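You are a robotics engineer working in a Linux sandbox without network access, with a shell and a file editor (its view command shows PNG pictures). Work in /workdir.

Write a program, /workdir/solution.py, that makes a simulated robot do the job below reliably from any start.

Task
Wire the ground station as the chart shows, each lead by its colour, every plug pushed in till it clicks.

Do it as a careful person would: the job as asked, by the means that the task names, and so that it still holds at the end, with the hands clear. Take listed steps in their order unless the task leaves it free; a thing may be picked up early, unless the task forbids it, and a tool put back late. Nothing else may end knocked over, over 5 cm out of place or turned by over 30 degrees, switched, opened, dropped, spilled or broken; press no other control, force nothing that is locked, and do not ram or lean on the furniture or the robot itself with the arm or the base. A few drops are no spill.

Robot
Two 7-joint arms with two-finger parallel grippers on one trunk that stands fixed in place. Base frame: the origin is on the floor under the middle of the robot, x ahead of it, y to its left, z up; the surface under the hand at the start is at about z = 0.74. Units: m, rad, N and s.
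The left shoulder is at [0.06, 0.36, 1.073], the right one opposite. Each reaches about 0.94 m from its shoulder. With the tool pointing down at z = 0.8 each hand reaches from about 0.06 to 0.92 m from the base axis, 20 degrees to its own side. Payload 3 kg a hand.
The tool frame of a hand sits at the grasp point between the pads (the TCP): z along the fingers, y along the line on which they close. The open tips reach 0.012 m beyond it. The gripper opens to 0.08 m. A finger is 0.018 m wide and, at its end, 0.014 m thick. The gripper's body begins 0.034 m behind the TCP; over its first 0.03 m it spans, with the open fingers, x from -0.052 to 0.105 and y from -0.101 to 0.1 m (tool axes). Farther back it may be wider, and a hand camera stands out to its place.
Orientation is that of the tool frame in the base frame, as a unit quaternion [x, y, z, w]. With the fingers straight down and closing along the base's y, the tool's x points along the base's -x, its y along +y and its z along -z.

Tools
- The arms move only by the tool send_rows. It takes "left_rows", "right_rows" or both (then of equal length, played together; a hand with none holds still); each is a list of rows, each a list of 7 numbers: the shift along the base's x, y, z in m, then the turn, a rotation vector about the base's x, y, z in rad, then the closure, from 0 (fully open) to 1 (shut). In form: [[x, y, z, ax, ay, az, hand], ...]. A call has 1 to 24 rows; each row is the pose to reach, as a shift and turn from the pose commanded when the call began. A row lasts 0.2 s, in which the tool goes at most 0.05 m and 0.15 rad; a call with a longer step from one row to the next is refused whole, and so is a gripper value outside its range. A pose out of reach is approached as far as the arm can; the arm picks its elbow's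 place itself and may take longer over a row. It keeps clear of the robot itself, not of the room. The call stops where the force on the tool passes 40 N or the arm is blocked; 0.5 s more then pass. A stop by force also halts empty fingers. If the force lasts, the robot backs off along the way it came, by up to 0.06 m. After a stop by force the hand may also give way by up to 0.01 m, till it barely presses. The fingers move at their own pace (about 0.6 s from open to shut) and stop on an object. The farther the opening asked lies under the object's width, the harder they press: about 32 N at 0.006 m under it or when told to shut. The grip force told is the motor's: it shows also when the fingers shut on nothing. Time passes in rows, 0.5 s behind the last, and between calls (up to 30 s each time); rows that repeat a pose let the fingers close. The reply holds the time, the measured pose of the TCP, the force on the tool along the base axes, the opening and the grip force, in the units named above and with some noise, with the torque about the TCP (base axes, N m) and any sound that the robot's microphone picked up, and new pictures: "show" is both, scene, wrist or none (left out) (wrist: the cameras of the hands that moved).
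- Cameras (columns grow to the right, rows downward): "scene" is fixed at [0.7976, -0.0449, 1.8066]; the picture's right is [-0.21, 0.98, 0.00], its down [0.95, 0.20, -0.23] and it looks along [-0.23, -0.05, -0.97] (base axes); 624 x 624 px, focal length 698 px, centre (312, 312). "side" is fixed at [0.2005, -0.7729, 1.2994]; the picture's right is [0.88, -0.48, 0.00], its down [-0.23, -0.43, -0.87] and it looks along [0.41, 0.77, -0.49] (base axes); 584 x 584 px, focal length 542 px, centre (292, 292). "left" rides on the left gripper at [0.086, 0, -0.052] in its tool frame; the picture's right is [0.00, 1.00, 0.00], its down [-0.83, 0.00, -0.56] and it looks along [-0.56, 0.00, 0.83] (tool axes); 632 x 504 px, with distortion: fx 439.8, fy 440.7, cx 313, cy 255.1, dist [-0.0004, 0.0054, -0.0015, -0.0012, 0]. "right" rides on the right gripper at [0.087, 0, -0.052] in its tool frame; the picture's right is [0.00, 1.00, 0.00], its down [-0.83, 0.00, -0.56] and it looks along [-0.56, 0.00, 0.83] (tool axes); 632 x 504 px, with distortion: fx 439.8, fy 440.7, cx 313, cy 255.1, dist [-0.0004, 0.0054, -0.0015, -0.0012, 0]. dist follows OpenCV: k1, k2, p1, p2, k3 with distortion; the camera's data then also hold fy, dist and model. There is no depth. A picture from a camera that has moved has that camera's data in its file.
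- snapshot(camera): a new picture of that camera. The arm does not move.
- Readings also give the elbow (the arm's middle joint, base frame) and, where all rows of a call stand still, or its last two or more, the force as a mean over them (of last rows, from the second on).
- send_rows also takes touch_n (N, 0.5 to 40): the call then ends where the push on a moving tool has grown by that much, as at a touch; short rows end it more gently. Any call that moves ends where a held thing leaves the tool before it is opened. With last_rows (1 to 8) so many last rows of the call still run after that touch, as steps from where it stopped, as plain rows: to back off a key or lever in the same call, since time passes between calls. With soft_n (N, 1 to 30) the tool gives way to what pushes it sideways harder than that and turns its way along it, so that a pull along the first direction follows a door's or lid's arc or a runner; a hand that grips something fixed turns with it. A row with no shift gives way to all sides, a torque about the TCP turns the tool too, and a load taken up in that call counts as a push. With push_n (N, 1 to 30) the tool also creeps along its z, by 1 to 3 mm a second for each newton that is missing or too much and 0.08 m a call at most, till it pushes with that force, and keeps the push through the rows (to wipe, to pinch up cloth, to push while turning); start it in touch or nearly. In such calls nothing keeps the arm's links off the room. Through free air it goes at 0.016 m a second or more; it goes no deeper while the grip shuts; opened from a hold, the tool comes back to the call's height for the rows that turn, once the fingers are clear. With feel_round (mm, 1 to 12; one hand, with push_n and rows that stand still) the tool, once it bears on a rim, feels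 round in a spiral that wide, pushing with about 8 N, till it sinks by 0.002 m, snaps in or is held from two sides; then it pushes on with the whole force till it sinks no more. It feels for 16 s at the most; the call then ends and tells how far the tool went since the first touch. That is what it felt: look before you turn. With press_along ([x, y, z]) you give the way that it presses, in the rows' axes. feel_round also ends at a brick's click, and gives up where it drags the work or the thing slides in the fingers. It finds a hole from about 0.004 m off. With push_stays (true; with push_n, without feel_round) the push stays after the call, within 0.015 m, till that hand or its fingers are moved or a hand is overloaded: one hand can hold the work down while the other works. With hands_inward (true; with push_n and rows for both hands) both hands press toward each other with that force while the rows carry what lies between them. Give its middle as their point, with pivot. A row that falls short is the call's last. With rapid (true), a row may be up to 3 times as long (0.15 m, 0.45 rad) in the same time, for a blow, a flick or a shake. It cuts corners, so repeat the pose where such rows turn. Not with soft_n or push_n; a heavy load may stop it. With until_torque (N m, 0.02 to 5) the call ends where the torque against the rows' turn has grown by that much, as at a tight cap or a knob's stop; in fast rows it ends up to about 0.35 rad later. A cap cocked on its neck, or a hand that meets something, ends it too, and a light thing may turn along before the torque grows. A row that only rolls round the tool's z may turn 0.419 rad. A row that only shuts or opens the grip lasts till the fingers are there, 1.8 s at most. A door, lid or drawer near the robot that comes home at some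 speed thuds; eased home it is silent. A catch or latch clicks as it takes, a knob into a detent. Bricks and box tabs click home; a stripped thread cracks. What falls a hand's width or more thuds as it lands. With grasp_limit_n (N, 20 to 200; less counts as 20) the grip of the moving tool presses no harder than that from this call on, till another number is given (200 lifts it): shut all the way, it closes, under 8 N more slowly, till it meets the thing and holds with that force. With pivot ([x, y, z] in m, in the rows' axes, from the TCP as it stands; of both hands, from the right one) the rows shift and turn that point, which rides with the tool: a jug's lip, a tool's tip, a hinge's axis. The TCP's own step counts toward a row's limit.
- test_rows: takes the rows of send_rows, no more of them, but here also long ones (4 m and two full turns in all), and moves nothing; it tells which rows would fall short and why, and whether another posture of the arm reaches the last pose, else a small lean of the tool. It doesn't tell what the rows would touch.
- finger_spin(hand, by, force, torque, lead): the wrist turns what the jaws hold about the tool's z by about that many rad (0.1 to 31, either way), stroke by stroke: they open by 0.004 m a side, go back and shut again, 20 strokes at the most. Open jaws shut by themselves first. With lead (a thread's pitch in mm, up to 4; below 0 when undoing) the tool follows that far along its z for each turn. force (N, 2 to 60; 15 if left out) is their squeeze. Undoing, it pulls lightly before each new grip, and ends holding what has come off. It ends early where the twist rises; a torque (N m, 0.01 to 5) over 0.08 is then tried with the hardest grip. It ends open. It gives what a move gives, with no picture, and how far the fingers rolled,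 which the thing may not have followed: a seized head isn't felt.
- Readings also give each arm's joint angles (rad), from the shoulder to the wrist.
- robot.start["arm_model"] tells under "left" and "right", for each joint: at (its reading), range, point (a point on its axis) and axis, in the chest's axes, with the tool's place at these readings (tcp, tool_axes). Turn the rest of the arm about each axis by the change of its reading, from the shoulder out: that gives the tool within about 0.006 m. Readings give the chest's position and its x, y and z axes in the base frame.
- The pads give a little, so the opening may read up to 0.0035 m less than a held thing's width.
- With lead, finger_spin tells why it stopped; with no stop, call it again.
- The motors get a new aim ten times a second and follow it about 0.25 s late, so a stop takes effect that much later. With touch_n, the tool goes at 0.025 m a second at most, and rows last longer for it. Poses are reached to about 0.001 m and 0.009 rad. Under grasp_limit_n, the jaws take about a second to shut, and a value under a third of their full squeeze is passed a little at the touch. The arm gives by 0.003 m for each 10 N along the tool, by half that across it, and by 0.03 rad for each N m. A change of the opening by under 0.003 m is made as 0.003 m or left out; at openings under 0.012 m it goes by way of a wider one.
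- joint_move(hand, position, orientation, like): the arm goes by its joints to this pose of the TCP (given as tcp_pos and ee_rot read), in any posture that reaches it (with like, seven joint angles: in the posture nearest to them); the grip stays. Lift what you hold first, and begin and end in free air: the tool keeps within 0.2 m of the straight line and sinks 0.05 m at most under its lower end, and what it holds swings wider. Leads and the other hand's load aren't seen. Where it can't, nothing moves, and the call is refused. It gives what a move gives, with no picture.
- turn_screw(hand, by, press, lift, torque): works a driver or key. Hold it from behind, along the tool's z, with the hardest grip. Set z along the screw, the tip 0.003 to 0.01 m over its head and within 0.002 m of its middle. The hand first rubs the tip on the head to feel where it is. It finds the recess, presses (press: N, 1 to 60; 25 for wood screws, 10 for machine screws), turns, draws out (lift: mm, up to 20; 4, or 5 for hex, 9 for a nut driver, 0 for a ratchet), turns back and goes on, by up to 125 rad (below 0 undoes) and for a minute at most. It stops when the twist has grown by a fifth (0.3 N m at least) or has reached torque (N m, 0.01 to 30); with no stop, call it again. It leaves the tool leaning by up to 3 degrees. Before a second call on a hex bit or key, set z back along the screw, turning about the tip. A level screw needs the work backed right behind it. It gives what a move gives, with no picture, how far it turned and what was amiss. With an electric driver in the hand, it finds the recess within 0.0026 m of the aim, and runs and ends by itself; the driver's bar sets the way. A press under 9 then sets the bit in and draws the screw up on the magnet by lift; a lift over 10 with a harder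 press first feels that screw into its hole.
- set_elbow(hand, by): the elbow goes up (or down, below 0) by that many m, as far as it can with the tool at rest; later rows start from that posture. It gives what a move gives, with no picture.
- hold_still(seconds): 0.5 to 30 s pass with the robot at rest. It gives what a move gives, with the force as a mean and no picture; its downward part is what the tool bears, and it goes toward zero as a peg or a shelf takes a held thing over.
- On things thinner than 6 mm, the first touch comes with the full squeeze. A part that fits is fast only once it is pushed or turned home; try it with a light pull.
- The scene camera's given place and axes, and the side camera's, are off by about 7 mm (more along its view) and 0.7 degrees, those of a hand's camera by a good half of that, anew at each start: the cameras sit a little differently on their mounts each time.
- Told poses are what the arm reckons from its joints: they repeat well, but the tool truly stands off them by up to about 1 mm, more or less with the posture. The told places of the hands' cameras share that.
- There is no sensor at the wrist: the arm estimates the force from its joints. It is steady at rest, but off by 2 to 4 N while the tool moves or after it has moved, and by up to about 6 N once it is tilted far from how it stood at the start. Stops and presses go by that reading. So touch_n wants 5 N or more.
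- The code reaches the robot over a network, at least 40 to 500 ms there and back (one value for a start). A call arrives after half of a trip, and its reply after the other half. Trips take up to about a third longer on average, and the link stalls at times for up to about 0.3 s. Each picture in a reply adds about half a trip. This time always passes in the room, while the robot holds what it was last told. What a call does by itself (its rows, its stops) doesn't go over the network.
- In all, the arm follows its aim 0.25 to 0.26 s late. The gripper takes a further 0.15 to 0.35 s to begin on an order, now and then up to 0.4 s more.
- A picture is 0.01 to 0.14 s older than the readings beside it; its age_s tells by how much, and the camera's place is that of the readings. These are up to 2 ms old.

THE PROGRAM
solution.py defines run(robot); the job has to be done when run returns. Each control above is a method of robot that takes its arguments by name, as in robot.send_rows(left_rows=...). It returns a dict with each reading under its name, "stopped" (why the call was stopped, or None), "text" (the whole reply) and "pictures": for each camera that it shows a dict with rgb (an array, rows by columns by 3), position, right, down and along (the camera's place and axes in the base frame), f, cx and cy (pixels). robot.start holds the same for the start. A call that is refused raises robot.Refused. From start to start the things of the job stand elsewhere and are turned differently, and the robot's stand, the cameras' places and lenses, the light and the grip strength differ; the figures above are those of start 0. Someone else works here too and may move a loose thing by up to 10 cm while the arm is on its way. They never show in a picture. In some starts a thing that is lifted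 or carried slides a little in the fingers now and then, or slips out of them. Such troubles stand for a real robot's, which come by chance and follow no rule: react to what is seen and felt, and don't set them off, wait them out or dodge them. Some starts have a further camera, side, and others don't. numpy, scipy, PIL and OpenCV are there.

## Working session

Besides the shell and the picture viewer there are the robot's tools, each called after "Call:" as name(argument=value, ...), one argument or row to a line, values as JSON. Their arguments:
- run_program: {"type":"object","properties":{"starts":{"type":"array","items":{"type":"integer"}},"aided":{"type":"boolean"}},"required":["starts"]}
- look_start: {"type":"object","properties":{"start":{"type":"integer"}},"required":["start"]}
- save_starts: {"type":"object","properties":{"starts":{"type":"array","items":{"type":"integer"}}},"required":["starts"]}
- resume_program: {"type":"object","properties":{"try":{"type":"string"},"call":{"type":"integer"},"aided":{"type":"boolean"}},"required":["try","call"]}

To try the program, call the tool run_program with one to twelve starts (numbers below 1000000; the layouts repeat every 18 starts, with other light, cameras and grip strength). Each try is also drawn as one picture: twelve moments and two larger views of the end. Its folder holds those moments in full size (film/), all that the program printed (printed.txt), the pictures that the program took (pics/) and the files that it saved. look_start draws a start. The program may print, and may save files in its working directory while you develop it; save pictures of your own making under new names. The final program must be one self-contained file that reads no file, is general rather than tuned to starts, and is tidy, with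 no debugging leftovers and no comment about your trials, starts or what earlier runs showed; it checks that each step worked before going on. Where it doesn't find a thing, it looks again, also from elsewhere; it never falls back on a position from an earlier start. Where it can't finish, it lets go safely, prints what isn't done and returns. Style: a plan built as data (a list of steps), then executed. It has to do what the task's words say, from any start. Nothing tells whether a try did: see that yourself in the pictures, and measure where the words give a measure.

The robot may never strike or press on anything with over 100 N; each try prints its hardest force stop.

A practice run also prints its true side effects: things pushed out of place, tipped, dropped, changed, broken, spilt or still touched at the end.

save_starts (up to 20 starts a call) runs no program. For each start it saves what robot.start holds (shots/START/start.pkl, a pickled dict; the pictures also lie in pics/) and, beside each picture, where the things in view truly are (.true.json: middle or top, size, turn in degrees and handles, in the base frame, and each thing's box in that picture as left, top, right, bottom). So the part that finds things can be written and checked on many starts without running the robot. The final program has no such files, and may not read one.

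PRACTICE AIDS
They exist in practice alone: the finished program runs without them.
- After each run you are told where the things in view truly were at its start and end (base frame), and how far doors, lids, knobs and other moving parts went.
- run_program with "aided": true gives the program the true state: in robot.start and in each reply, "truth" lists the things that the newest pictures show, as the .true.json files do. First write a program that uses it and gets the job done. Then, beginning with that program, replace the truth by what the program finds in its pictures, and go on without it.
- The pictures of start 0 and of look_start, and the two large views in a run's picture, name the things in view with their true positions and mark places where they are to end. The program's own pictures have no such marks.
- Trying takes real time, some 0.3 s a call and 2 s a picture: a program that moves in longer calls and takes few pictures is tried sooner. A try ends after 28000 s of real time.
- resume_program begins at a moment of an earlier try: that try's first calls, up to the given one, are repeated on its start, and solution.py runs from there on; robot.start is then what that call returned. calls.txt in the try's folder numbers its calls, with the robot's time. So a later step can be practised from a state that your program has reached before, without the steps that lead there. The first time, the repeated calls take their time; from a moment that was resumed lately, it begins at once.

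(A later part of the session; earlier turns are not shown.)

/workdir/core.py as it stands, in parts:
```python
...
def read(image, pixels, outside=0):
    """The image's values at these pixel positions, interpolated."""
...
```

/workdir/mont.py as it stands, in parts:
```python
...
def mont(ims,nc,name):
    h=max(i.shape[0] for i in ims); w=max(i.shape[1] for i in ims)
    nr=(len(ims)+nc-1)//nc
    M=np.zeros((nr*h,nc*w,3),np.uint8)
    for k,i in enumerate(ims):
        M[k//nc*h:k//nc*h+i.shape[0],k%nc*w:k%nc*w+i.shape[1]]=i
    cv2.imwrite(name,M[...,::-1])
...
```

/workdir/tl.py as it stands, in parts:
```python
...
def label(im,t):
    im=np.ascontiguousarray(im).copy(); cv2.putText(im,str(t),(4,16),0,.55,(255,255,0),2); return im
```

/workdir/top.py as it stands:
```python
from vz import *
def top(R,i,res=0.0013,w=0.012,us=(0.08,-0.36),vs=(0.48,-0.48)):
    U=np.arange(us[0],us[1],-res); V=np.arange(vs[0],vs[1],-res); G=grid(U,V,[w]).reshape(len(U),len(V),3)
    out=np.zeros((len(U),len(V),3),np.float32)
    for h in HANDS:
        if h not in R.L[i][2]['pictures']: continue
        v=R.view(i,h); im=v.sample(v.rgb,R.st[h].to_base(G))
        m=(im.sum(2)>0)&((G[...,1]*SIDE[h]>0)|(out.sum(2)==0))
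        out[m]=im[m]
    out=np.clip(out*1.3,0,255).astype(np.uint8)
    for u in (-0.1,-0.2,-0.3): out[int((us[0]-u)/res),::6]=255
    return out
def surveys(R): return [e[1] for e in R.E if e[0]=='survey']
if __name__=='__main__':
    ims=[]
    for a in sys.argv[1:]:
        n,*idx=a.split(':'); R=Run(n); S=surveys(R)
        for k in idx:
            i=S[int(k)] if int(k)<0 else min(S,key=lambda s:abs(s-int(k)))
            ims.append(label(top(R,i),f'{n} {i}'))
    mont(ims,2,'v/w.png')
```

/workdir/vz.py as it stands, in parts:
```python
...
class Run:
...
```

Call:
run_program(
  starts=[200,201,202,205,211,214],
  aided=true,
)

```text
start 200: the program ran to its end; ended at 1052 s after 407 calls; force stops 0; side effects: none; picture: runs/023_start200/film.png
truly, at the start (base frame, m): yellow lead middle [0.352, 0.229, 0.743]; yellow plug middle [0.492, 0.191, 0.746], turned -125.0 degrees; yellow plug middle [0.419, 0.108, 0.747], turned -129.0 degrees; green lead middle [0.335, -0.267, 0.743]; green plug middle [0.433, -0.172, 0.746], turned -65.0 degrees; green plug middle [0.471, -0.254, 0.746], turned -65.0 degrees; white lead middle [0.429, -0.119, 0.745]; white plug middle [0.561, -0.083, 0.746], turned -95.0 degrees; white plug middle [0.553, -0.173, 0.746], turned -95.0 degrees; red lead middle [0.409, 0.359, 0.743]; red plug middle [0.542, 0.327, 0.746], turned -123.0 degrees; red plug middle [0.493, 0.251, 0.746], turned -123.0 degrees; blue lead middle [0.424, 0.096, 0.743]; blue plug middle [0.56, 0.088, 0.746], turned -114.0 degrees; blue plug middle [0.525, 0.005, 0.746], turned -113.0 degrees
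truly, at the end (base frame, m): yellow lead middle [0.45, 0.173, 0.758]; yellow plug middle [0.578, 0.219, 0.782], turned -90.0 degrees; yellow plug middle [0.578, 0.147, 0.782], turned -90.0 degrees; green lead middle [0.456, -0.007, 0.76]; green plug middle [0.576, 0.095, 0.782], turned -90.0 degrees; green plug middle [0.576, -0.077, 0.782], turned -90.0 degrees; white lead middle [0.466, -0.061, 0.759]; white plug middle [0.578, 0.043, 0.782], turned -90.0 degrees; white plug middle [0.578, -0.202, 0.782], turned -90.0 degrees; red lead middle [0.469, 0.123, 0.764]; red plug middle [0.576, 0.271, 0.782], turned -90.0 degrees; red plug middle [0.576, -0.025, 0.782], turned -90.0 degrees; blue lead middle [0.45, -0.199, 0.76]; blue plug middle [0.576, -0.129, 0.782], turned -90.0 degrees; blue plug middle [0.576, -0.254, 0.782], turned -90.0 degrees
real 1064s cpu 68s; All plugs are in. | robot 1051.5

start 201: the program ran to its end; ended at 1187 s after 430 calls; force stops 0; side effects: none; picture: runs/023_start201/film.png
truly, at the start (base frame, m): yellow lead middle [0.47, 0.215, 0.743]; yellow plug middle [0.604, 0.18, 0.746], turned -123.0 degrees; yellow plug middle [0.554, 0.105, 0.746], turned -123.0 degrees; green lead middle [0.555, -0.385, 0.743]; green plug middle [0.629, -0.271, 0.746], turned -52.0 degrees; green plug middle [0.685, -0.342, 0.746], turned -52.0 degrees; white lead middle [0.549, -0.158, 0.743]; white plug middle [0.681, -0.115, 0.746], turned -91.0 degrees; white plug middle [0.679, -0.205, 0.746], turned -91.0 degrees; red lead middle [0.536, 0.359, 0.743]; red plug middle [0.673, 0.369, 0.746], turned -105.0 degrees; red plug middle [0.649, 0.282, 0.746], turned -105.0 degrees; blue lead middle [0.542, -0.019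, 0.743]; blue plug middle [0.668, 0.035, 0.746], turned -86.0 degrees; blue plug middle [0.674, -0.055, 0.746], turned -86.0 degrees
truly, at the end (base frame, m): yellow lead middle [0.601, 0.166, 0.759]; yellow plug middle [0.728, 0.219, 0.782], turned -90.0 degrees; yellow plug middle [0.728, 0.147, 0.782], turned -90.0 degrees; green lead middle [0.603, 0.011, 0.759]; green plug middle [0.726, 0.095, 0.782], turned -90.0 degrees; green plug middle [0.726, -0.077, 0.782], turned -90.0 degrees; white lead middle [0.611, -0.078, 0.759]; white plug middle [0.728, 0.043, 0.782], turned -90.0 degrees; white plug middle [0.728, -0.202, 0.782], turned -90.0 degrees; red lead middle [0.619, 0.123, 0.765]; red plug middle [0.726, 0.271, 0.782], turned -90.0 degrees; red plug middle [0.726, -0.025, 0.782], turned -90.0 degrees; blue lead middle [0.6, -0.183, 0.76]; blue plug middle [0.726, -0.129, 0.782], turned -90.0 degrees; blue plug middle [0.726, -0.254, 0.782], turned -90.0 degrees
real 1063s cpu 66s; All plugs are in. | robot 1186.5

start 202: the program ran to its end; ended at 1227 s after 415 calls; force stops 0; side effects: none; picture: runs/023_start202/film.png
truly, at the start (base frame, m): yellow lead middle [0.385, 0.31, 0.743]; yellow plug middle [0.522, 0.287, 0.746], turned -118.0 degrees; yellow plug middle [0.479, 0.208, 0.746], turned -118.0 degrees; green lead middle [0.396, -0.172, 0.743]; green plug middle [0.526, -0.13, 0.746], turned -91.0 degrees; green plug middle [0.524, -0.22, 0.746], turned -91.0 degrees; white lead middle [0.331, 0.021, 0.743]; white plug middle [0.465, 0.013, 0.746], turned -106.0 degrees; white plug middle [0.442, -0.063, 0.746], turned -114.0 degrees; red lead middle [0.482, 0.439, 0.743]; red plug middle [0.58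, 0.535, 0.746], turned -65.0 degrees; red plug middle [0.618, 0.454, 0.746], turned -65.0 degrees; blue lead middle [0.424, 0.1, 0.743]; blue plug middle [0.551, 0.152, 0.746], turned -86.0 degrees; blue plug middle [0.555, 0.062, 0.746], turned -93.0 degrees; wiring chart middle [0.857, 0.045, 0.873], turned -89.0 degrees
truly, at the end (base frame, m): yellow lead middle [0.452, 0.266, 0.758]; yellow plug middle [0.578, 0.319, 0.782], turned -90.0 degrees; yellow plug middle [0.578, 0.247, 0.782], turned -90.0 degrees; green lead middle [0.453, 0.112, 0.759]; green plug middle [0.576, 0.195, 0.782], turned -90.0 degrees; green plug middle [0.576, 0.023, 0.782], turned -90.0 degrees; white lead middle [0.461, 0.018, 0.76]; white plug middle [0.578, 0.143, 0.782], turned -90.0 degrees; white plug middle [0.578, -0.102, 0.782], turned -90.0 degrees; red lead middle [0.469, 0.222, 0.764]; red plug middle [0.576, 0.371, 0.782], turned -90.0 degrees; red plug middle [0.576, 0.075, 0.782], turned -90.0 degrees; blue lead middle [0.45, -0.083, 0.76]; blue plug middle [0.576, -0.029, 0.782], turned -90.0 degrees; blue plug middle [0.576, -0.154, 0.782], turned -90.0 degrees
real 1062s cpu 69s; All plugs are in. | robot 1227.2

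start 205: the program ran to its end; ended at 1242 s after 472 calls; force stops 0; side effects: none; picture: runs/023_start205/film.png
truly, at the start (base frame, m): yellow lead middle [0.387, 0.191, 0.743]; yellow plug middle [0.496, 0.277, 0.746], turned -70.0 degrees; yellow plug middle [0.526, 0.193, 0.746], turned -70.0 degrees; green lead middle [0.433, -0.196, 0.744]; green plug middle [0.524, -0.101, 0.747], turned -68.0 degrees; green plug middle [0.577, -0.186, 0.746], turned -70.0 degrees; white lead middle [0.419, -0.089, 0.743]; white plug middle [0.553, -0.053, 0.746], turned -94.0 degrees; white plug middle [0.547, -0.145, 0.746], turned -94.0 degrees; red lead middle [0.446, 0.394, 0.743]; red plug middle [0.581, 0.414, 0.746], turned -101.0 degrees; red plug middle [0.565, 0.326, 0.746], turned -101.0 degrees; blue lead middle [0.457, 0.112, 0.743]; blue plug middle [0.602, 0.133, 0.746], turned -121.0 degrees; blue plug middle [0.556, 0.056, 0.746], turned -121.0 degrees; wiring chart middle [0.901, 0.131, 0.873], turned -94.0 degrees
truly, at the end (base frame, m): yellow lead middle [0.501, 0.217, 0.759]; yellow plug middle [0.628, 0.269, 0.782], turned -90.0 degrees; yellow plug middle [0.628, 0.197, 0.782], turned -90.0 degrees; green lead middle [0.503, 0.062, 0.759]; green plug middle [0.626, 0.145, 0.782], turned -90.0 degrees; green plug middle [0.626, -0.027, 0.782], turned -90.0 degrees; white lead middle [0.511, -0.029, 0.76]; white plug middle [0.628, 0.093, 0.782], turned -90.0 degrees; white plug middle [0.628, -0.152, 0.782], turned -90.0 degrees; red lead middle [0.519, 0.172, 0.766]; red plug middle [0.626, 0.321, 0.782], turned -90.0 degrees; red plug middle [0.626, 0.025, 0.782], turned -90.0 degrees; blue lead middle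 [0.509, -0.176, 0.76]; blue plug middle [0.626, -0.079, 0.782], turned -90.0 degrees; blue plug middle [0.626, -0.204, 0.782], turned -90.0 degrees
real 1147s cpu 83s; All plugs are in. | robot 1242.2

start 211: the program ran to its end; ended at 1243 s after 468 calls; force stops 0; side effects: none; picture: runs/023_start211/film.png
truly, at the start (base frame, m): yellow lead middle [0.485, 0.022, 0.743]; yellow plug middle [0.619, 0.059, 0.746], turned -93.0 degrees; yellow plug middle [0.613, -0.031, 0.746], turned -93.0 degrees; green lead middle [0.412, -0.356, 0.743]; green plug middle [0.543, -0.319, 0.746], turned -94.0 degrees; green plug middle [0.538, -0.409, 0.746], turned -94.0 degrees; white lead middle [0.525, -0.145, 0.743]; white plug middle [0.66, -0.175, 0.746], turned -121.0 degrees; white plug middle [0.613, -0.252, 0.746], turned -122.0 degrees; red lead middle [0.506, 0.281, 0.743]; red plug middle [0.627, 0.344, 0.746], turned -82.0 degrees; red plug middle [0.64, 0.255, 0.746], turned -82.0 degrees; blue lead middle [0.46, -0.037, 0.743]; blue plug middle [0.585, 0.02, 0.746], turned -82.0 degrees; blue plug middle [0.59, -0.055, 0.746], turned -84.0 degrees
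truly, at the end (base frame, m): yellow lead middle [0.552, 0.115, 0.758]; yellow plug middle [0.678, 0.169, 0.782], turned -90.0 degrees; yellow plug middle [0.678, 0.097, 0.782], turned -90.0 degrees; green lead middle [0.552, -0.039, 0.759]; green plug middle [0.676, 0.045, 0.782], turned -90.0 degrees; green plug middle [0.676, -0.127, 0.782], turned -91.0 degrees; white lead middle [0.561, -0.127, 0.759]; white plug middle [0.678, -0.007, 0.782], turned -90.0 degrees; white plug middle [0.678, -0.252, 0.782], turned -90.0 degrees; red lead middle [0.569, 0.073, 0.764]; red plug middle [0.676, 0.221, 0.782], turned -90.0 degrees; red plug middle [0.676, -0.075, 0.782], turned -90.0 degrees; blue lead middle [0.55, -0.239, 0.76]; blue plug middle [0.676, -0.179, 0.782], turned -90.0 degrees; blue plug middle [0.676, -0.304, 0.782], turned -90.0 degrees
real 1147s cpu 92s; All plugs are in. | robot 1243.2

start 214: the program ran to its end; ended at 1134 s after 413 calls; force stops 0; side effects: none; picture: runs/023_start214/film.png
truly, at the start (base frame, m): yellow lead middle [0.387, 0.262, 0.743]; yellow plug middle [0.526, 0.255, 0.746], turned -112.0 degrees; yellow plug middle [0.493, 0.172, 0.746], turned -112.0 degrees; green lead middle [0.463, -0.238, 0.743]; green plug middle [0.595, -0.2, 0.746], turned -93.0 degrees; green plug middle [0.589, -0.29, 0.746], turned -93.0 degrees; white lead middle [0.451, -0.096, 0.743]; white plug middle [0.583, -0.054, 0.746], turned -91.0 degrees; white plug middle [0.581, -0.144, 0.746], turned -91.0 degrees; red lead middle [0.447, 0.484, 0.743]; red plug middle [0.583, 0.468, 0.746], turned -116.0 degrees; red plug middle [0.543, 0.387, 0.746], turned -116.0 degrees; blue lead middle [0.439,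 0.116, 0.743]; blue plug middle [0.576, 0.113, 0.746], turned -110.0 degrees; blue plug middle [0.545, 0.029, 0.746], turned -110.0 degrees; wiring chart middle [0.903, -0.004, 0.873], turned -90.0 degrees
truly, at the end (base frame, m): yellow lead middle [0.5, 0.227, 0.758]; yellow plug middle [0.628, 0.269, 0.782], turned -90.0 degrees; yellow plug middle [0.628, 0.197, 0.782], turned -90.0 degrees; green lead middle [0.503, 0.062, 0.759]; green plug middle [0.626, 0.145, 0.782], turned -90.0 degrees; green plug middle [0.626, -0.027, 0.782], turned -90.0 degrees; white lead middle [0.511, -0.028, 0.759]; white plug middle [0.628, 0.093, 0.782], turned -90.0 degrees; white plug middle [0.628, -0.152, 0.782], turned -90.0 degrees; red lead middle [0.519, 0.173, 0.765]; red plug middle [0.626, 0.321, 0.782], turned -90.0 degrees; red plug middle [0.626, 0.025, 0.782], turned -90.0 degrees; blue lead middle [0.5, -0.14, 0.76]; blue plug middle [0.626, -0.079, 0.782], turned -90.0 degrees; blue plug middle [0.626, -0.204, 0.782], turned -90.0 degrees
real 966s cpu 65s; All plugs are in. | robot 1134.0
```

```bash
cd /workdir && python3 - <<'EOF'
from top import *
ims=[]
for d in sorted(glob.glob('/workdir/runs/023_start*')):
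    t=open(d+'/trace.txt').read().split('\n')
    n=int([l for l in t if 'SCRAMBLED' in l][0][1:].split()[0])
    R=Run(d); i=min(s for s in surveys(R) if s>n)
    ims.append(label(top(R,i),f'{d[-12:]} {i}'))
mont(ims,2,'v/w.png')
EOF
python3 tr.py '023_start*' | grep -v -i -E "scramble" | awk '/^==/{p=0;print} /ok:|WIRE|DRAW/{p=1} p&&!/^==/' | cut -c1-140
```

```text
== 023_start200
  ok: 1y 2y
    128 DRAW_BACK [-0.26 0.14] #7blue
    130 choose_grip -> (G(5 L [-87 106 13 -24° 3°] off64 shift))
    134 < l row6 touch None
    135 free_spot -> [-257 141 13 -24° 2°]
  ok: d9b 4w 8w d7b 3g 6g 9b 7b d0r 5r 0r p p p p p p p p p p
  INSPECT 0:0.3 1:1.3 2:1.3 5:1.6 6:0.3 7:0.3 3:0.4 4:0.3 8:0.4 9:0.7
    407 All plugs are in.
== 023_start201
  ok: 1y 2y d7b d4w d8w d6g d3g 9b 7b 4w 8w 3g
    255 WIRE #6green
    257 choose_grip -> (G(0 R [-170 -302 15 -86° 3°] off2 D))
    264 held [ 0 -0 0 -0 -0] 0.106
    267 held [ 0. -0 0 0 -1] 0.108
    272 push_home -> True
  ok: d0r 5r 0r p p p p p p p p p p
  INSPECT 0:0.4 1:1.2 2:1.3 5:0.3 6:0.4 7:0.2 3:0.4 4:0.4 8:0.2 9:0.3
    430 All plugs are in.
== 023_start202
  ok: 1y 2y d7b d6g d3gt 9b 7b 4w 8wcs 3g 6g d0r d5r 5r 0r p p p p p p p p p p
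  INSPECT 0:0. 1:1. 2:0.9 5:-0.1 6:0.2 7:-0.1 3:0.5 4:0.5 8:0.1 9:0.2
    415 All plugs are in.
== 023_start205
  ok: d7b d9b d7b d9b
    152 WIRE #3green
    154 choose_grip -> (G(4 R [-191 -181 13 31° 3°] off40 shift))
    159 free_spot -> [-254 -218 13 31° 3°]
    166 choose_grip -> (G(0 L [-220 -197 15 30° 3°] off2 D))
    173 held [-0 -0 0 0 -1] 0.092
    178 push_home -> True
  ok: 6g d8w 4w 8w 9b
    247 WIRE #7blue
    249 choose_grip -> (G(4 L [-240 124 19 -83° 11°] off2 shift crowded))
    254 free_spot -> [-221 -158 19 -160° 11°]
    262 choose_grip -> (G(0 R [-221 -155 14 23° 3°] off2 D))
    269 held [-0 0 0 0 -0] 0.097
    274 push_home -> True
  ok: d0r d5r 1y 2y 5r 0r p p p p p p p p p p
  INSPECT 0:0.4 1:1.4 2:1.2 5:1.9 6:0.5 7:0.3 3:0.2 4:0.3 8:-0.3 9:0.
    472 All plugs are in.
== 023_start211
  ok: d2y d2y d7b d0r d5r 1y 2y d4wt d6g d3g 9b 7b d8w 4w 8w 3g 6g 5r 0r p p p p p p p p p p
  INSPECT 0:0.9 1:1.7 2:1.6 5:0. 6:0.1 7:0.1 3:0.1 4:0.3 8:0.2 9:0.5
    468 All plugs are in.
== 023_start214
  ok: d7b d6g d3g 9b 7b 1y 2y 4w 8w 3g 6g d0r
    265 WIRE #5red
    267 choose_grip -> (G(0 L [-149 274 15 -32° 3°] off2 D))
    274 held [-1 0. 1. -0 0] 0.105
    276 < l row4 sank None
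    277 held [-1 0 1 -0 0] 0.107
    282 push_home -> True
  ok: 0r p p p p p p p p p p
  INSPECT 0:0.7 1:1.7 2:1.5 5:-0.1 6:-0.1 7:-0.1 3:0.5 4:0.4 8:0.2 9:0.5
    413 All plugs are in.
```

View /workdir/v/w.png

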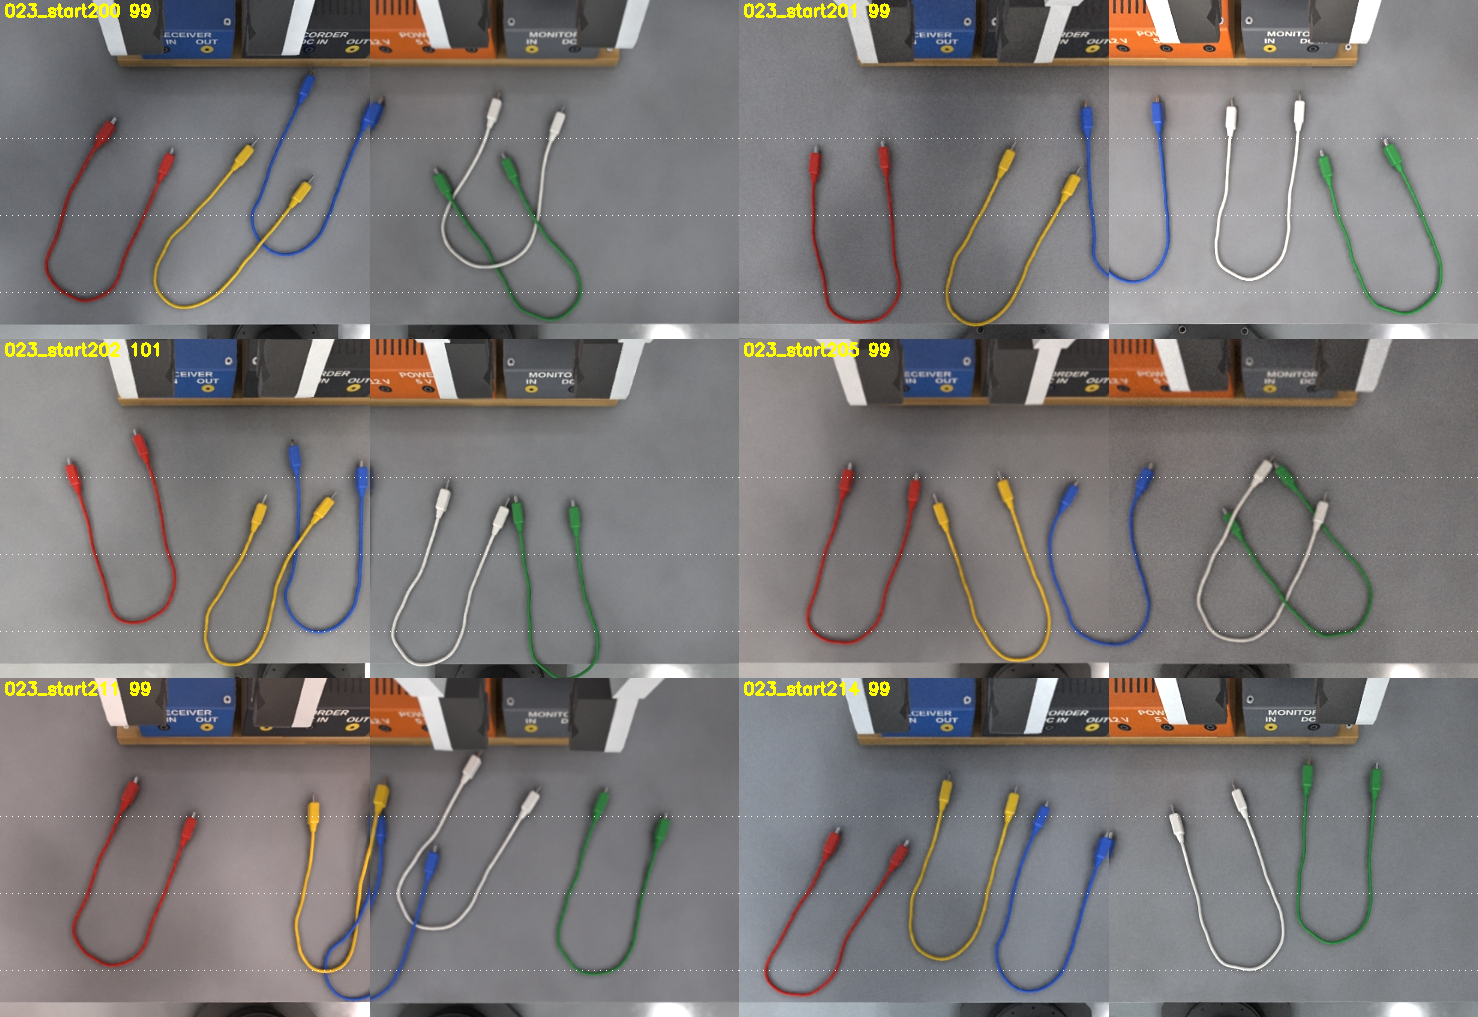

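Call:
run_program(
  starts=[216,217,221,224,225,226,228,233],
  aided=true,
)

```text
start 216: the program ran to its end; ended at 1958 s after 618 calls; force stops 0; side effects: none; picture: runs/024_start216/film.png
truly, at the start (base frame, m): yellow lead middle [0.43, 0.052, 0.742]; yellow plug middle [0.567, 0.075, 0.746], turned -99.0 degrees; yellow plug middle [0.552, -0.013, 0.746], turned -99.0 degrees; green lead middle [0.496, -0.379, 0.744]; green plug middle [0.595, -0.285, 0.746], turned -66.0 degrees; green plug middle [0.632, -0.368, 0.746], turned -66.0 degrees; white lead middle [0.525, -0.306, 0.743]; white plug middle [0.603, -0.185, 0.746], turned -53.0 degrees; white plug middle [0.661, -0.275, 0.746], turned -58.0 degrees; red lead middle [0.576, 0.157, 0.743]; red plug middle [0.697, 0.201, 0.746], turned -81.0 degrees; red plug middle [0.711, 0.112, 0.746], turned -81.0 degrees; blue lead middle [0.541, -0.202, 0.744]; blue plug middle [0.658, -0.123, 0.746], turned -76.0 degrees; blue plug middle [0.672, -0.217, 0.746], turned -69.0 degrees
truly, at the end (base frame, m): yellow lead middle [0.599, 0.142, 0.761]; yellow plug middle [0.728, 0.169, 0.782], turned -90.0 degrees; yellow plug middle [0.728, 0.097, 0.782], turned -90.0 degrees; green lead middle [0.607, -0.063, 0.758]; green plug middle [0.726, 0.045, 0.782], turned -90.0 degrees; green plug middle [0.726, -0.127, 0.782], turned -90.0 degrees; white lead middle [0.568, -0.2, 0.75]; white plug middle [0.607, -0.069, 0.747], turned -34.0 degrees; white plug middle [0.678, -0.124, 0.748], turned -60.0 degrees; red lead middle [0.633, 0.099, 0.769]; red plug middle [0.726, 0.221, 0.782], turned -90.0 degrees; red plug middle [0.726, -0.075, 0.782], turned -90.0 degrees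; blue lead middle [0.603, -0.225, 0.758]; blue plug middle [0.726, -0.179, 0.782], turned -90.0 degrees; blue plug middle [0.726, -0.304, 0.782], turned -90.0 degrees
real 2182s cpu 345s; Not wired: RECORDER OUT, MONITOR IN | robot 1958.2

start 217: the program ran to its end; ended at 1169 s after 413 calls; force stops 1, the hardest at 40 N; side effects: none; picture: runs/024_start217/film.png
truly, at the start (base frame, m): yellow lead middle [0.461, 0.284, 0.743]; yellow plug middle [0.605, 0.278, 0.746], turned -110.0 degrees; yellow plug middle [0.562, 0.198, 0.746], turned -106.0 degrees; green lead middle [0.482, -0.21, 0.743]; green plug middle [0.615, -0.179, 0.746], turned -96.0 degrees; green plug middle [0.606, -0.269, 0.746], turned -96.0 degrees; white lead middle [0.396, -0.023, 0.744]; white plug middle [0.532, -0.002, 0.747], turned -99.0 degrees; white plug middle [0.519, -0.087, 0.746], turned -104.0 degrees; red lead middle [0.436, 0.339, 0.744]; red plug middle [0.553, 0.408, 0.746], turned -78.0 degrees; red plug middle [0.572, 0.32, 0.747], turned -78.0 degrees; blue lead middle [0.476, -0.034, 0.743]; blue plug middle [0.59, 0.041, 0.746], turned -76.0 degrees; blue plug middle [0.612, -0.047, 0.746], turned -76.0 degrees
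truly, at the end (base frame, m): yellow lead middle [0.5, 0.272, 0.758]; yellow plug middle [0.628, 0.319, 0.782], turned -90.0 degrees; yellow plug middle [0.628, 0.247, 0.782], turned -90.0 degrees; green lead middle [0.503, 0.111, 0.759]; green plug middle [0.626, 0.195, 0.782], turned -90.0 degrees; green plug middle [0.626, 0.023, 0.782], turned -90.0 degrees; white lead middle [0.513, 0.008, 0.759]; white plug middle [0.628, 0.143, 0.782], turned -90.0 degrees; white plug middle [0.628, -0.102, 0.782], turned -90.0 degrees; red lead middle [0.519, 0.223, 0.764]; red plug middle [0.626, 0.371, 0.782], turned -90.0 degrees; red plug middle [0.626, 0.075, 0.782], turned -90.0 degrees; blue lead middle [0.516, -0.073, 0.76]; blue plug middle [0.626, -0.154, 0.782], turned -90.0 degrees; blue plug middle [0.626, -0.029, 0.782], turned -90.0 degrees
real 1113s cpu 75s; All plugs are in. | robot 1168.5

start 221: the program ran to its end; ended at 1333 s after 441 calls; force stops 0; side effects: none; picture: runs/024_start221/film.png
truly, at the start (base frame, m): yellow lead middle [0.594, 0.242, 0.746]; yellow plug middle [0.718, 0.173, 0.746], turned -143.0 degrees; yellow plug middle [0.635, 0.109, 0.747], turned -133.0 degrees; green lead middle [0.44, -0.338, 0.742]; green plug middle [0.545, -0.251, 0.746], turned -70.0 degrees; green plug middle [0.576, -0.336, 0.746], turned -70.0 degrees; white lead middle [0.522, -0.13, 0.743]; white plug middle [0.655, -0.091, 0.746], turned -93.0 degrees; white plug middle [0.651, -0.181, 0.746], turned -93.0 degrees; red lead middle [0.554, 0.269, 0.743]; red plug middle [0.648, 0.368, 0.746], turned -63.0 degrees; red plug middle [0.69, 0.288, 0.746], turned -64.0 degrees; blue lead middle [0.573, 0.111, 0.743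]; blue plug middle [0.705, 0.103, 0.746], turned -123.0 degrees; blue plug middle [0.676, 0.016, 0.746], turned -116.0 degrees
truly, at the end (base frame, m): yellow lead middle [0.601, 0.166, 0.758]; yellow plug middle [0.728, 0.219, 0.782], turned -90.0 degrees; yellow plug middle [0.728, 0.147, 0.782], turned -90.0 degrees; green lead middle [0.603, 0.011, 0.76]; green plug middle [0.726, 0.095, 0.782], turned -90.0 degrees; green plug middle [0.726, -0.077, 0.782], turned -90.0 degrees; white lead middle [0.611, -0.079, 0.759]; white plug middle [0.728, 0.043, 0.782], turned -90.0 degrees; white plug middle [0.728, -0.202, 0.782], turned -90.0 degrees; red lead middle [0.619, 0.123, 0.765]; red plug middle [0.726, 0.271, 0.782], turned -90.0 degrees; red plug middle [0.726, -0.025, 0.782], turned -90.0 degrees; blue lead middle [0.6, -0.199, 0.76]; blue plug middle [0.726, -0.129, 0.782], turned -90.0 degrees; blue plug middle [0.726, -0.254, 0.782], turned -90.0 degrees
real 1276s cpu 89s; All plugs are in. | robot 1332.9

start 224: the program ran to its end; ended at 1145 s after 421 calls; force stops 0; side effects: none; picture: runs/024_start224/film.png
truly, at the start (base frame, m): yellow lead middle [0.524, 0.1, 0.743]; yellow plug middle [0.627, 0.193, 0.746], turned -67.0 degrees; yellow plug middle [0.663, 0.111, 0.746], turned -67.0 degrees; green lead middle [0.365, -0.206, 0.741]; green plug middle [0.502, -0.206, 0.746], turned -109.0 degrees; green plug middle [0.472, -0.291, 0.746], turned -109.0 degrees; white lead middle [0.463, -0.205, 0.743]; white plug middle [0.601, -0.194, 0.746], turned -104.0 degrees; white plug middle [0.579, -0.281, 0.746], turned -104.0 degrees; red lead middle [0.511, 0.36, 0.743]; red plug middle [0.645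, 0.333, 0.746], turned -120.0 degrees; red plug middle [0.6, 0.256, 0.746], turned -120.0 degrees; blue lead middle [0.49, -0.055, 0.743]; blue plug middle [0.584, 0.045, 0.746], turned -62.0 degrees; blue plug middle [0.626, -0.035, 0.746], turned -62.0 degrees
truly, at the end (base frame, m): yellow lead middle [0.551, 0.119, 0.758]; yellow plug middle [0.678, 0.169, 0.782], turned -90.0 degrees; yellow plug middle [0.678, 0.097, 0.782], turned -90.0 degrees; green lead middle [0.552, -0.038, 0.761]; green plug middle [0.676, 0.045, 0.782], turned -90.0 degrees; green plug middle [0.676, -0.127, 0.782], turned -90.0 degrees; white lead middle [0.561, -0.129, 0.759]; white plug middle [0.678, -0.007, 0.782], turned -90.0 degrees; white plug middle [0.678, -0.252, 0.782], turned -90.0 degrees; red lead middle [0.569, 0.073, 0.764]; red plug middle [0.676, 0.221, 0.782], turned -90.0 degrees; red plug middle [0.676, -0.075, 0.782], turned -90.0 degrees; blue lead middle [0.55, -0.24, 0.76]; blue plug middle [0.676, -0.179, 0.782], turned -90.0 degrees; blue plug middle [0.676, -0.304, 0.782], turned -90.0 degrees
real 1101s cpu 73s; All plugs are in. | robot 1144.4

start 225: the program ran to its end; ended at 1154 s after 408 calls; force stops 0; side effects: none; picture: runs/024_start225/film.png
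truly, at the start (base frame, m): yellow lead middle [0.425, 0.167, 0.743]; yellow plug middle [0.505, 0.28, 0.746], turned -54.0 degrees; yellow plug middle [0.558, 0.207, 0.746], turned -54.0 degrees; green lead middle [0.4, -0.22, 0.743]; green plug middle [0.535, -0.241, 0.746], turned -118.0 degrees; green plug middle [0.493, -0.321, 0.746], turned -118.0 degrees; white lead middle [0.419, 0.001, 0.744]; white plug middle [0.549, 0.048, 0.746], turned -89.0 degrees; white plug middle [0.55, -0.043, 0.746], turned -89.0 degrees; red lead middle [0.502, 0.443, 0.743]; red plug middle [0.636, 0.416, 0.746], turned -120.0 degrees; red plug middle [0.591, 0.338, 0.746], turned -120.0 degrees; blue lead middle [0.416, 0.007, 0.743]; blue plug middle [0.529, 0.084, 0.746], turned -72.0 degrees; blue plug middle [0.553, -0.001, 0.746], turned -76.0 degrees; wiring chart middle [0.885, 0.175, 0.873], turned -90.0 degrees
truly, at the end (base frame, m): yellow lead middle [0.5, 0.243, 0.759]; yellow plug middle [0.628, 0.269, 0.782], turned -90.0 degrees; yellow plug middle [0.628, 0.197, 0.782], turned -90.0 degrees; green lead middle [0.503, 0.062, 0.759]; green plug middle [0.626, 0.145, 0.782], turned -90.0 degrees; green plug middle [0.626, -0.027, 0.782], turned -90.0 degrees; white lead middle [0.511, -0.028, 0.76]; white plug middle [0.628, 0.093, 0.782], turned -90.0 degrees; white plug middle [0.628, -0.152, 0.782], turned -90.0 degrees; red lead middle [0.519, 0.173, 0.765]; red plug middle [0.626, 0.321, 0.782], turned -90.0 degrees; red plug middle [0.626, 0.025, 0.782], turned -90.0 degrees; blue lead middle [0.5, -0.148, 0.759]; blue plug middle [0.626, -0.079, 0.782], turned -90.0 degrees; blue plug middle [0.626, -0.204, 0.782], turned -90.0 degrees
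real 1039s cpu 68s; All plugs are in. | robot 1153.9

start 226: the program ran to its end; ended at 1166 s after 419 calls; force stops 0; side effects: none; picture: runs/024_start226/film.png
truly, at the start (base frame, m): yellow lead middle [0.369, 0.057, 0.743]; yellow plug middle [0.507, 0.071, 0.746], turned -102.0 degrees; yellow plug middle [0.489, -0.006, 0.746], turned -98.0 degrees; green lead middle [0.352, -0.441, 0.743]; green plug middle [0.438, -0.337, 0.747], turned -57.0 degrees; green plug middle [0.483, -0.405, 0.746], turned -56.0 degrees; white lead middle [0.457, -0.351, 0.743]; white plug middle [0.55, -0.249, 0.746], turned -62.0 degrees; white plug middle [0.594, -0.328, 0.746], turned -62.0 degrees; red lead middle [0.362, 0.205, 0.743]; red plug middle [0.475, 0.282, 0.746], turned -75.0 degrees; red plug middle [0.499, 0.195, 0.746], turned -75.0 degrees; blue lead middle [0.449, -0.061, 0.743]; blue plug middle [0.586, -0.059, 0.746], turned -108.0 degrees; blue plug middle [0.558, -0.144, 0.746], turned -109.0 degrees; wiring chart middle [0.912, -0.078, 0.873], turned -90.0 degrees
truly, at the end (base frame, m): yellow lead middle [0.5, 0.071, 0.759]; yellow plug middle [0.628, 0.119, 0.782], turned -90.0 degrees; yellow plug middle [0.628, 0.047, 0.782], turned -90.0 degrees; green lead middle [0.503, -0.088, 0.76]; green plug middle [0.626, -0.005, 0.782], turned -90.0 degrees; green plug middle [0.626, -0.177, 0.782], turned -90.0 degrees; white lead middle [0.511, -0.178, 0.759]; white plug middle [0.628, -0.057, 0.782], turned -90.0 degrees; white plug middle [0.628, -0.302, 0.782], turned -90.0 degrees; red lead middle [0.519, 0.023, 0.765]; red plug middle [0.626, 0.171, 0.782], turned -90.0 degrees; red plug middle [0.626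, -0.125, 0.782], turned -90.0 degrees; blue lead middle [0.5, -0.29, 0.76]; blue plug middle [0.626, -0.229, 0.782], turned -90.0 degrees; blue plug middle [0.626, -0.354, 0.782], turned -90.0 degrees
real 1123s cpu 74s; All plugs are in. | robot 1166.1

start 228: the program ran to its end; ended at 1353 s after 471 calls; force stops 0; side effects: none; picture: runs/024_start228/film.png
truly, at the start (base frame, m): yellow lead middle [0.422, 0.129, 0.743]; yellow plug middle [0.545, 0.193, 0.746], turned -81.0 degrees; yellow plug middle [0.558, 0.104, 0.746], turned -81.0 degrees; green lead middle [0.393, -0.357, 0.743]; green plug middle [0.473, -0.246, 0.746], turned -55.0 degrees; green plug middle [0.524, -0.32, 0.746], turned -55.0 degrees; white lead middle [0.39, -0.149, 0.744]; white plug middle [0.521, -0.098, 0.746], turned -84.0 degrees; white plug middle [0.522, -0.187, 0.747], turned -89.0 degrees; red lead middle [0.439, 0.266, 0.743]; red plug middle [0.513, 0.38, 0.746], turned -52.0 degrees; red plug middle [0.569, 0.309, 0.746], turned -52.0 degrees; blue lead middle [0.4, -0.154, 0.743]; blue plug middle [0.499, -0.061, 0.746], turned -67.0 degrees; blue plug middle [0.537, -0.143, 0.746], turned -68.0 degrees; wiring chart middle [0.847, -0.104, 0.873], turned -86.0 degrees
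truly, at the end (base frame, m): yellow lead middle [0.449, 0.174, 0.758]; yellow plug middle [0.578, 0.219, 0.782], turned -90.0 degrees; yellow plug middle [0.578, 0.147, 0.782], turned -90.0 degrees; green lead middle [0.453, 0.013, 0.759]; green plug middle [0.576, 0.095, 0.782], turned -90.0 degrees; green plug middle [0.576, -0.077, 0.782], turned -90.0 degrees; white lead middle [0.469, -0.103, 0.76]; white plug middle [0.578, 0.043, 0.782], turned -90.0 degrees; white plug middle [0.578, -0.202, 0.782], turned -90.0 degrees; red lead middle [0.469, 0.123, 0.764]; red plug middle [0.576, 0.271, 0.782], turned -90.0 degrees; red plug middle [0.576, -0.025, 0.782], turned -90.0 degrees; blue lead middle [0.467, -0.144, 0.76]; blue plug middle [0.576, -0.129, 0.782], turned -90.0 degrees; blue plug middle [0.576, -0.254, 0.782], turned -90.0 degrees
real 1356s cpu 99s; All plugs are in. | robot 1352.6

start 233: the program ran to its end; ended at 1263 s after 458 calls; force stops 0; side effects: none; picture: runs/024_start233/film.png
truly, at the start (base frame, m): yellow lead middle [0.326, -0.012, 0.743]; yellow plug middle [0.414, 0.095, 0.746], turned -59.0 degrees; yellow plug middle [0.463, 0.019, 0.746], turned -62.0 degrees; green lead middle [0.332, -0.424, 0.743]; green plug middle [0.458, -0.373, 0.746], turned -87.0 degrees; green plug middle [0.462, -0.463, 0.746], turned -87.0 degrees; white lead middle [0.349, -0.225, 0.743]; white plug middle [0.494, -0.219, 0.746], turned -115.0 degrees; white plug middle [0.455, -0.3, 0.746], turned -115.0 degrees; red lead middle [0.385, 0.108, 0.743]; red plug middle [0.458, 0.224, 0.746], turned -51.0 degrees; red plug middle [0.514, 0.154, 0.746], turned -51.0 degrees; blue lead middle [0.292, -0.108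, 0.743]; blue plug middle [0.429, -0.094, 0.746], turned -102.0 degrees; blue plug middle [0.407, -0.182, 0.746], turned -104.0 degrees; wiring chart middle [0.757, -0.046, 0.873], turned -89.0 degrees
truly, at the end (base frame, m): yellow lead middle [0.482, -0.014, 0.775]; yellow plug middle [0.528, 0.118, 0.782], turned -88.0 degrees; yellow plug middle [0.528, 0.047, 0.782], turned -89.0 degrees; green lead middle [0.403, -0.089, 0.759]; green plug middle [0.526, -0.005, 0.782], turned -90.0 degrees; green plug middle [0.526, -0.177, 0.782], turned -90.0 degrees; white lead middle [0.433, -0.203, 0.762]; white plug middle [0.528, -0.057, 0.782], turned -90.0 degrees; white plug middle [0.528, -0.302, 0.782], turned -90.0 degrees; red lead middle [0.42, 0.022, 0.762]; red plug middle [0.526, 0.171, 0.782], turned -90.0 degrees; red plug middle [0.526, -0.125, 0.782], turned -90.0 degrees; blue lead middle [0.452, -0.218, 0.766]; blue plug middle [0.526, -0.228, 0.782], turned -94.0 degrees; blue plug middle [0.526, -0.354, 0.782], turned -90.0 degrees
real 1293s cpu 89s; All plugs are in. | robot 1262.9
```

```bash
cd /workdir && cp final_v1.py solution.py && python3 tr.py 024_start216 | cut -c1-120 | head -120; grep PLAN runs/024_start216/trace.txt | cut -c1-140 | head -20
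```

```text
== 024_start216
    7 SCRAMBLE green [-0.1257 -0.2853] [-0.0872 -0.2299] -1.0
    9 choose_grip -> (G(3 R [-145 -244 18 24° 3°] off2 shift crowded))
    20 choose_grip -> (G(2 R [-108 -326 15 24° 3°] off2 shift))
    30 SCRAMBLE white [-0.1092 -0.1897] [-0.1343 -0.2629] 37.0
    32 choose_grip -> (G(2 R [-81 -235 18 32° 3°] off2 shift))
    38 < r row13 touch None
    43 choose_grip -> (G(2 R [-139 -145 15 37° 3°] off2 shift))
    54 SCRAMBLE red [-0.0363 0.1983] [-0.1374 0.2172] 20.0
    56 choose_grip -> (G(3 L [-54 240 16 9° 11°] off12 shift))
    67 choose_grip -> (G(4 L [-67 149 13 4° 3°] off40 shift))
    77 SCRAMBLE blue [-0.1007 -0.1401] [-0.0957 -0.2017] -5.0
    82 choose_grip -> (G(2 R [-83 -82 15 22° 3°] off2 shift))
    91 SCRAMBLED
  ok: 5r 0r 1ycs 2y 3gc 6g
    175 DRAW_BACK [-0.22 0.08] #4white
    184 choose_grip -> (None)
    184 Step lay_aside failed: the white plug couldn't be laid aside
    188 DRAW_BACK [-0 -0.44] #8white
    193 choose_grip -> (None)
    198 choose_grip -> (None)
    203 choose_grip -> (None)
    203 Step lay_aside failed: the white plug couldn't be laid aside
    207 DRAW_BACK [-0 -0.44] #8white
    212 choose_grip -> (None)
    217 choose_grip -> (None)
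    222 choose_grip -> (None)
    222 Step lay_aside failed: the white plug couldn't be laid aside
    226 WIRE #4white
    231 choose_grip -> (None)
    236 choose_grip -> (None)
    241 choose_grip -> (None)
    246 choose_grip -> (None)
    251 choose_grip -> (None)
    256 choose_grip -> (None)
    256 Step wire failed: the white plug didn't go into RECORDER OUT
    260 WIRE #4white
    265 choose_grip -> (None)
    270 choose_grip -> (None)
    275 choose_grip -> (None)
    280 choose_grip -> (None)
    285 choose_grip -> (None)
    290 choose_grip -> (None)
    290 Step wire failed: the white plug didn't go into RECORDER OUT
    294 WIRE #4white
    299 choose_grip -> (None)
    304 choose_grip -> (None)
    309 choose_grip -> (None)
    314 choose_grip -> (None)
    319 choose_grip -> (None)
    324 choose_grip -> (None)
    324 Step wire failed: the white plug didn't go into RECORDER OUT
    328 WIRE #8white
    333 choose_grip -> (None)
    338 choose_grip -> (None)
    343 choose_grip -> (None)
    348 choose_grip -> (None)
    353 choose_grip -> (None)
    358 choose_grip -> (None)
    358 Step wire failed: the white plug didn't go into MONITOR IN
    362 WIRE #8white
    367 choose_grip -> (None)
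    372 choose_grip -> (None)
    377 choose_grip -> (None)
    382 choose_grip -> (None)
    387 choose_grip -> (None)
    392 choose_grip -> (None)
    392 Step wire failed: the white plug didn't go into MONITOR IN
    396 WIRE #8white
    401 choose_grip -> (None)
    406 choose_grip -> (None)
    411 choose_grip -> (None)
    416 choose_grip -> (None)
    421 choose_grip -> (None)
    426 choose_grip -> (None)
    426 Step wire failed: the white plug didn't go into MONITOR IN
  ok: d9b
    445 WIRE #7blue
    447 choose_grip -> (G(0 R [-89 -160 15 -16° 3°] off2 D))
    453 held [ 0 -0 -0 -0 -0] 0.109
    456 held [ 0 0. -0 0 -0] 0.11
    461 push_home -> True
  ok: 9b
    475 DRAW_BACK [-0.16 -0.03] #4white
    477 choose_grip -> (G(3 R [-78 -76 16 32° 11°] off12 shift side))
    481 < r row2 touch None
    481 take -> None
    487 choose_grip -> (G(5 R [-135 -153 13 58° 3°] off112 shift))
    492 take -> None
    498 choose_grip -> (G(5 R [-116 -96 18 24° 3°] off2 shift crowded side))
    503 free_spot -> [-141 -28 18 20° 3°]
  ok: p p p p p p p p
  INSPECT 0:0.8 1:1.8 2:1.6 5:0.1 6:0.2 7:-0. 3:0.6 4:9.6F(q0.009) 8:10.1F(q0.013) 9:0.5
    600 Step inspect failed: not every plug is home
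  INSPECT 0:0.7 1:1.7 2:1.5 5:0.3 6:0.5 7:0.4 3:0.6 4:10.5F(q0.01) 8:9.9F(q0.013) 9:0.4
    605 Step inspect failed: not every plug is home
  INSPECT 0:0.2 1:1.1 2:1.4 5:-0. 6:0.1 7:0. 3:0.2 4:9.4F(q0.008) 8:9.9F(q0.012) 9:0.4
    610 Step inspect failed: not every plug is home
  INSPECT 0:0.3 1:1.3 2:1.5 5:0.3 6:0.5 7:0.4 3:0.6 4:10.4F(q0.01) 8:9.9F(q0.011) 9:0.5
    615 Step inspect failed: not every plug is home
    618 Not wired: RECORDER OUT, MONITOR IN
[92 257.2] PLAN r>y g>w b>g b>w w>g w>b | 5r 0r 1y 2y 3g 6g 9b 7b 4w 8w i
[120 341.9] PLAN r>y g>w b>g b>w w>g w>b | 1y 2y 3g 6g 9b 7b 4w 8w i
[147 428.3] PLAN g>w b>g b>w w>g w>b | 3g 6g 9b 7b 4w 8w i
[175 520.7] PLAN g>w b>w w>b | d4w 9b 7b 8w 4w i
[188 567.5] PLAN g>w b>w w>b | d8w 9b 7b 8w 4w i
[207 637.8] PLAN g>w b>w w>b | d8w 8w 4w d9b 7b 9b i
[226 708.9] PLAN g>w b>w w>b | 4w 8w d9b 7b 9b i
[260 841.8] PLAN g>w b>w w>b | 4w 8w d9b 7b 9b i
[294 976.1] PLAN g>w b>w w>b | 4w 8w d9b 7b 9b i
[328 1111.6] PLAN g>w b>w w>b | 8w d9b 7b 9b i
[362 1238.5] PLAN g>w b>w w>b | 8w d9b 7b 9b i
[396 1368.2] PLAN g>w b>w w>b | 8w d9b 7b 9b i
[430 1493.7] PLAN g>w b>w w>b | d9b 7b 9b i
[445 1542.2] PLAN g>w b>w w>b | 7b 9b i
[475 1637.0] PLAN g>w b>w | d4w i
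[508 1740.8] PLAN g>w b>w | i
[601 1919.0] PLAN g>w b>w | i
[606 1931.1] PLAN g>w b>w | i
[611 1942.9] PLAN g>w b>w | i
```

```bash
cd /workdir && python3 top.py 024_start216:92:174:187:226:475:508 && python3 tr.py 024_start216:175:176 | cut -c1-200; python3 tr.py 024_start216:226:227 | cut -c1-200 | head -12
```

```text
== 024_start216
    [175 520.7] PLAN g>w b>w w>b | d4w 9b 7b 8w 4w i
    [175 520.7] DRAW_BACK [-0.22 0.08] #4white
    [176 523.0] choose_grip -> (None)
    [177 528.4] look_closely -> (None)
    [179 534.6] choose_grip -> (None)
    [180 540.5] look_closely -> (None)
    [183 549.8] choose_grip -> (None)
    [184 555.3] look_closely -> (None)
    [184 555.3] choose_grip -> (None)
== 024_start216
    [226 708.9] PLAN g>w b>w w>b | 4w 8w d9b 7b 9b i
    [226 708.9] WIRE #4white
    [230 721.8] choose_grip -> (None)
    [231 729.6] look_closely -> (None)
    [231 729.6] choose_grip -> (None)
    [235 742.3] choose_grip -> (None)
    [236 750.4] look_closely -> (None)
    [236 750.4] choose_grip -> (None)
    [240 763.1] choose_grip -> (None)
    [241 770.2] look_closely -> (None)
    [241 770.2] choose_grip -> (None)
```

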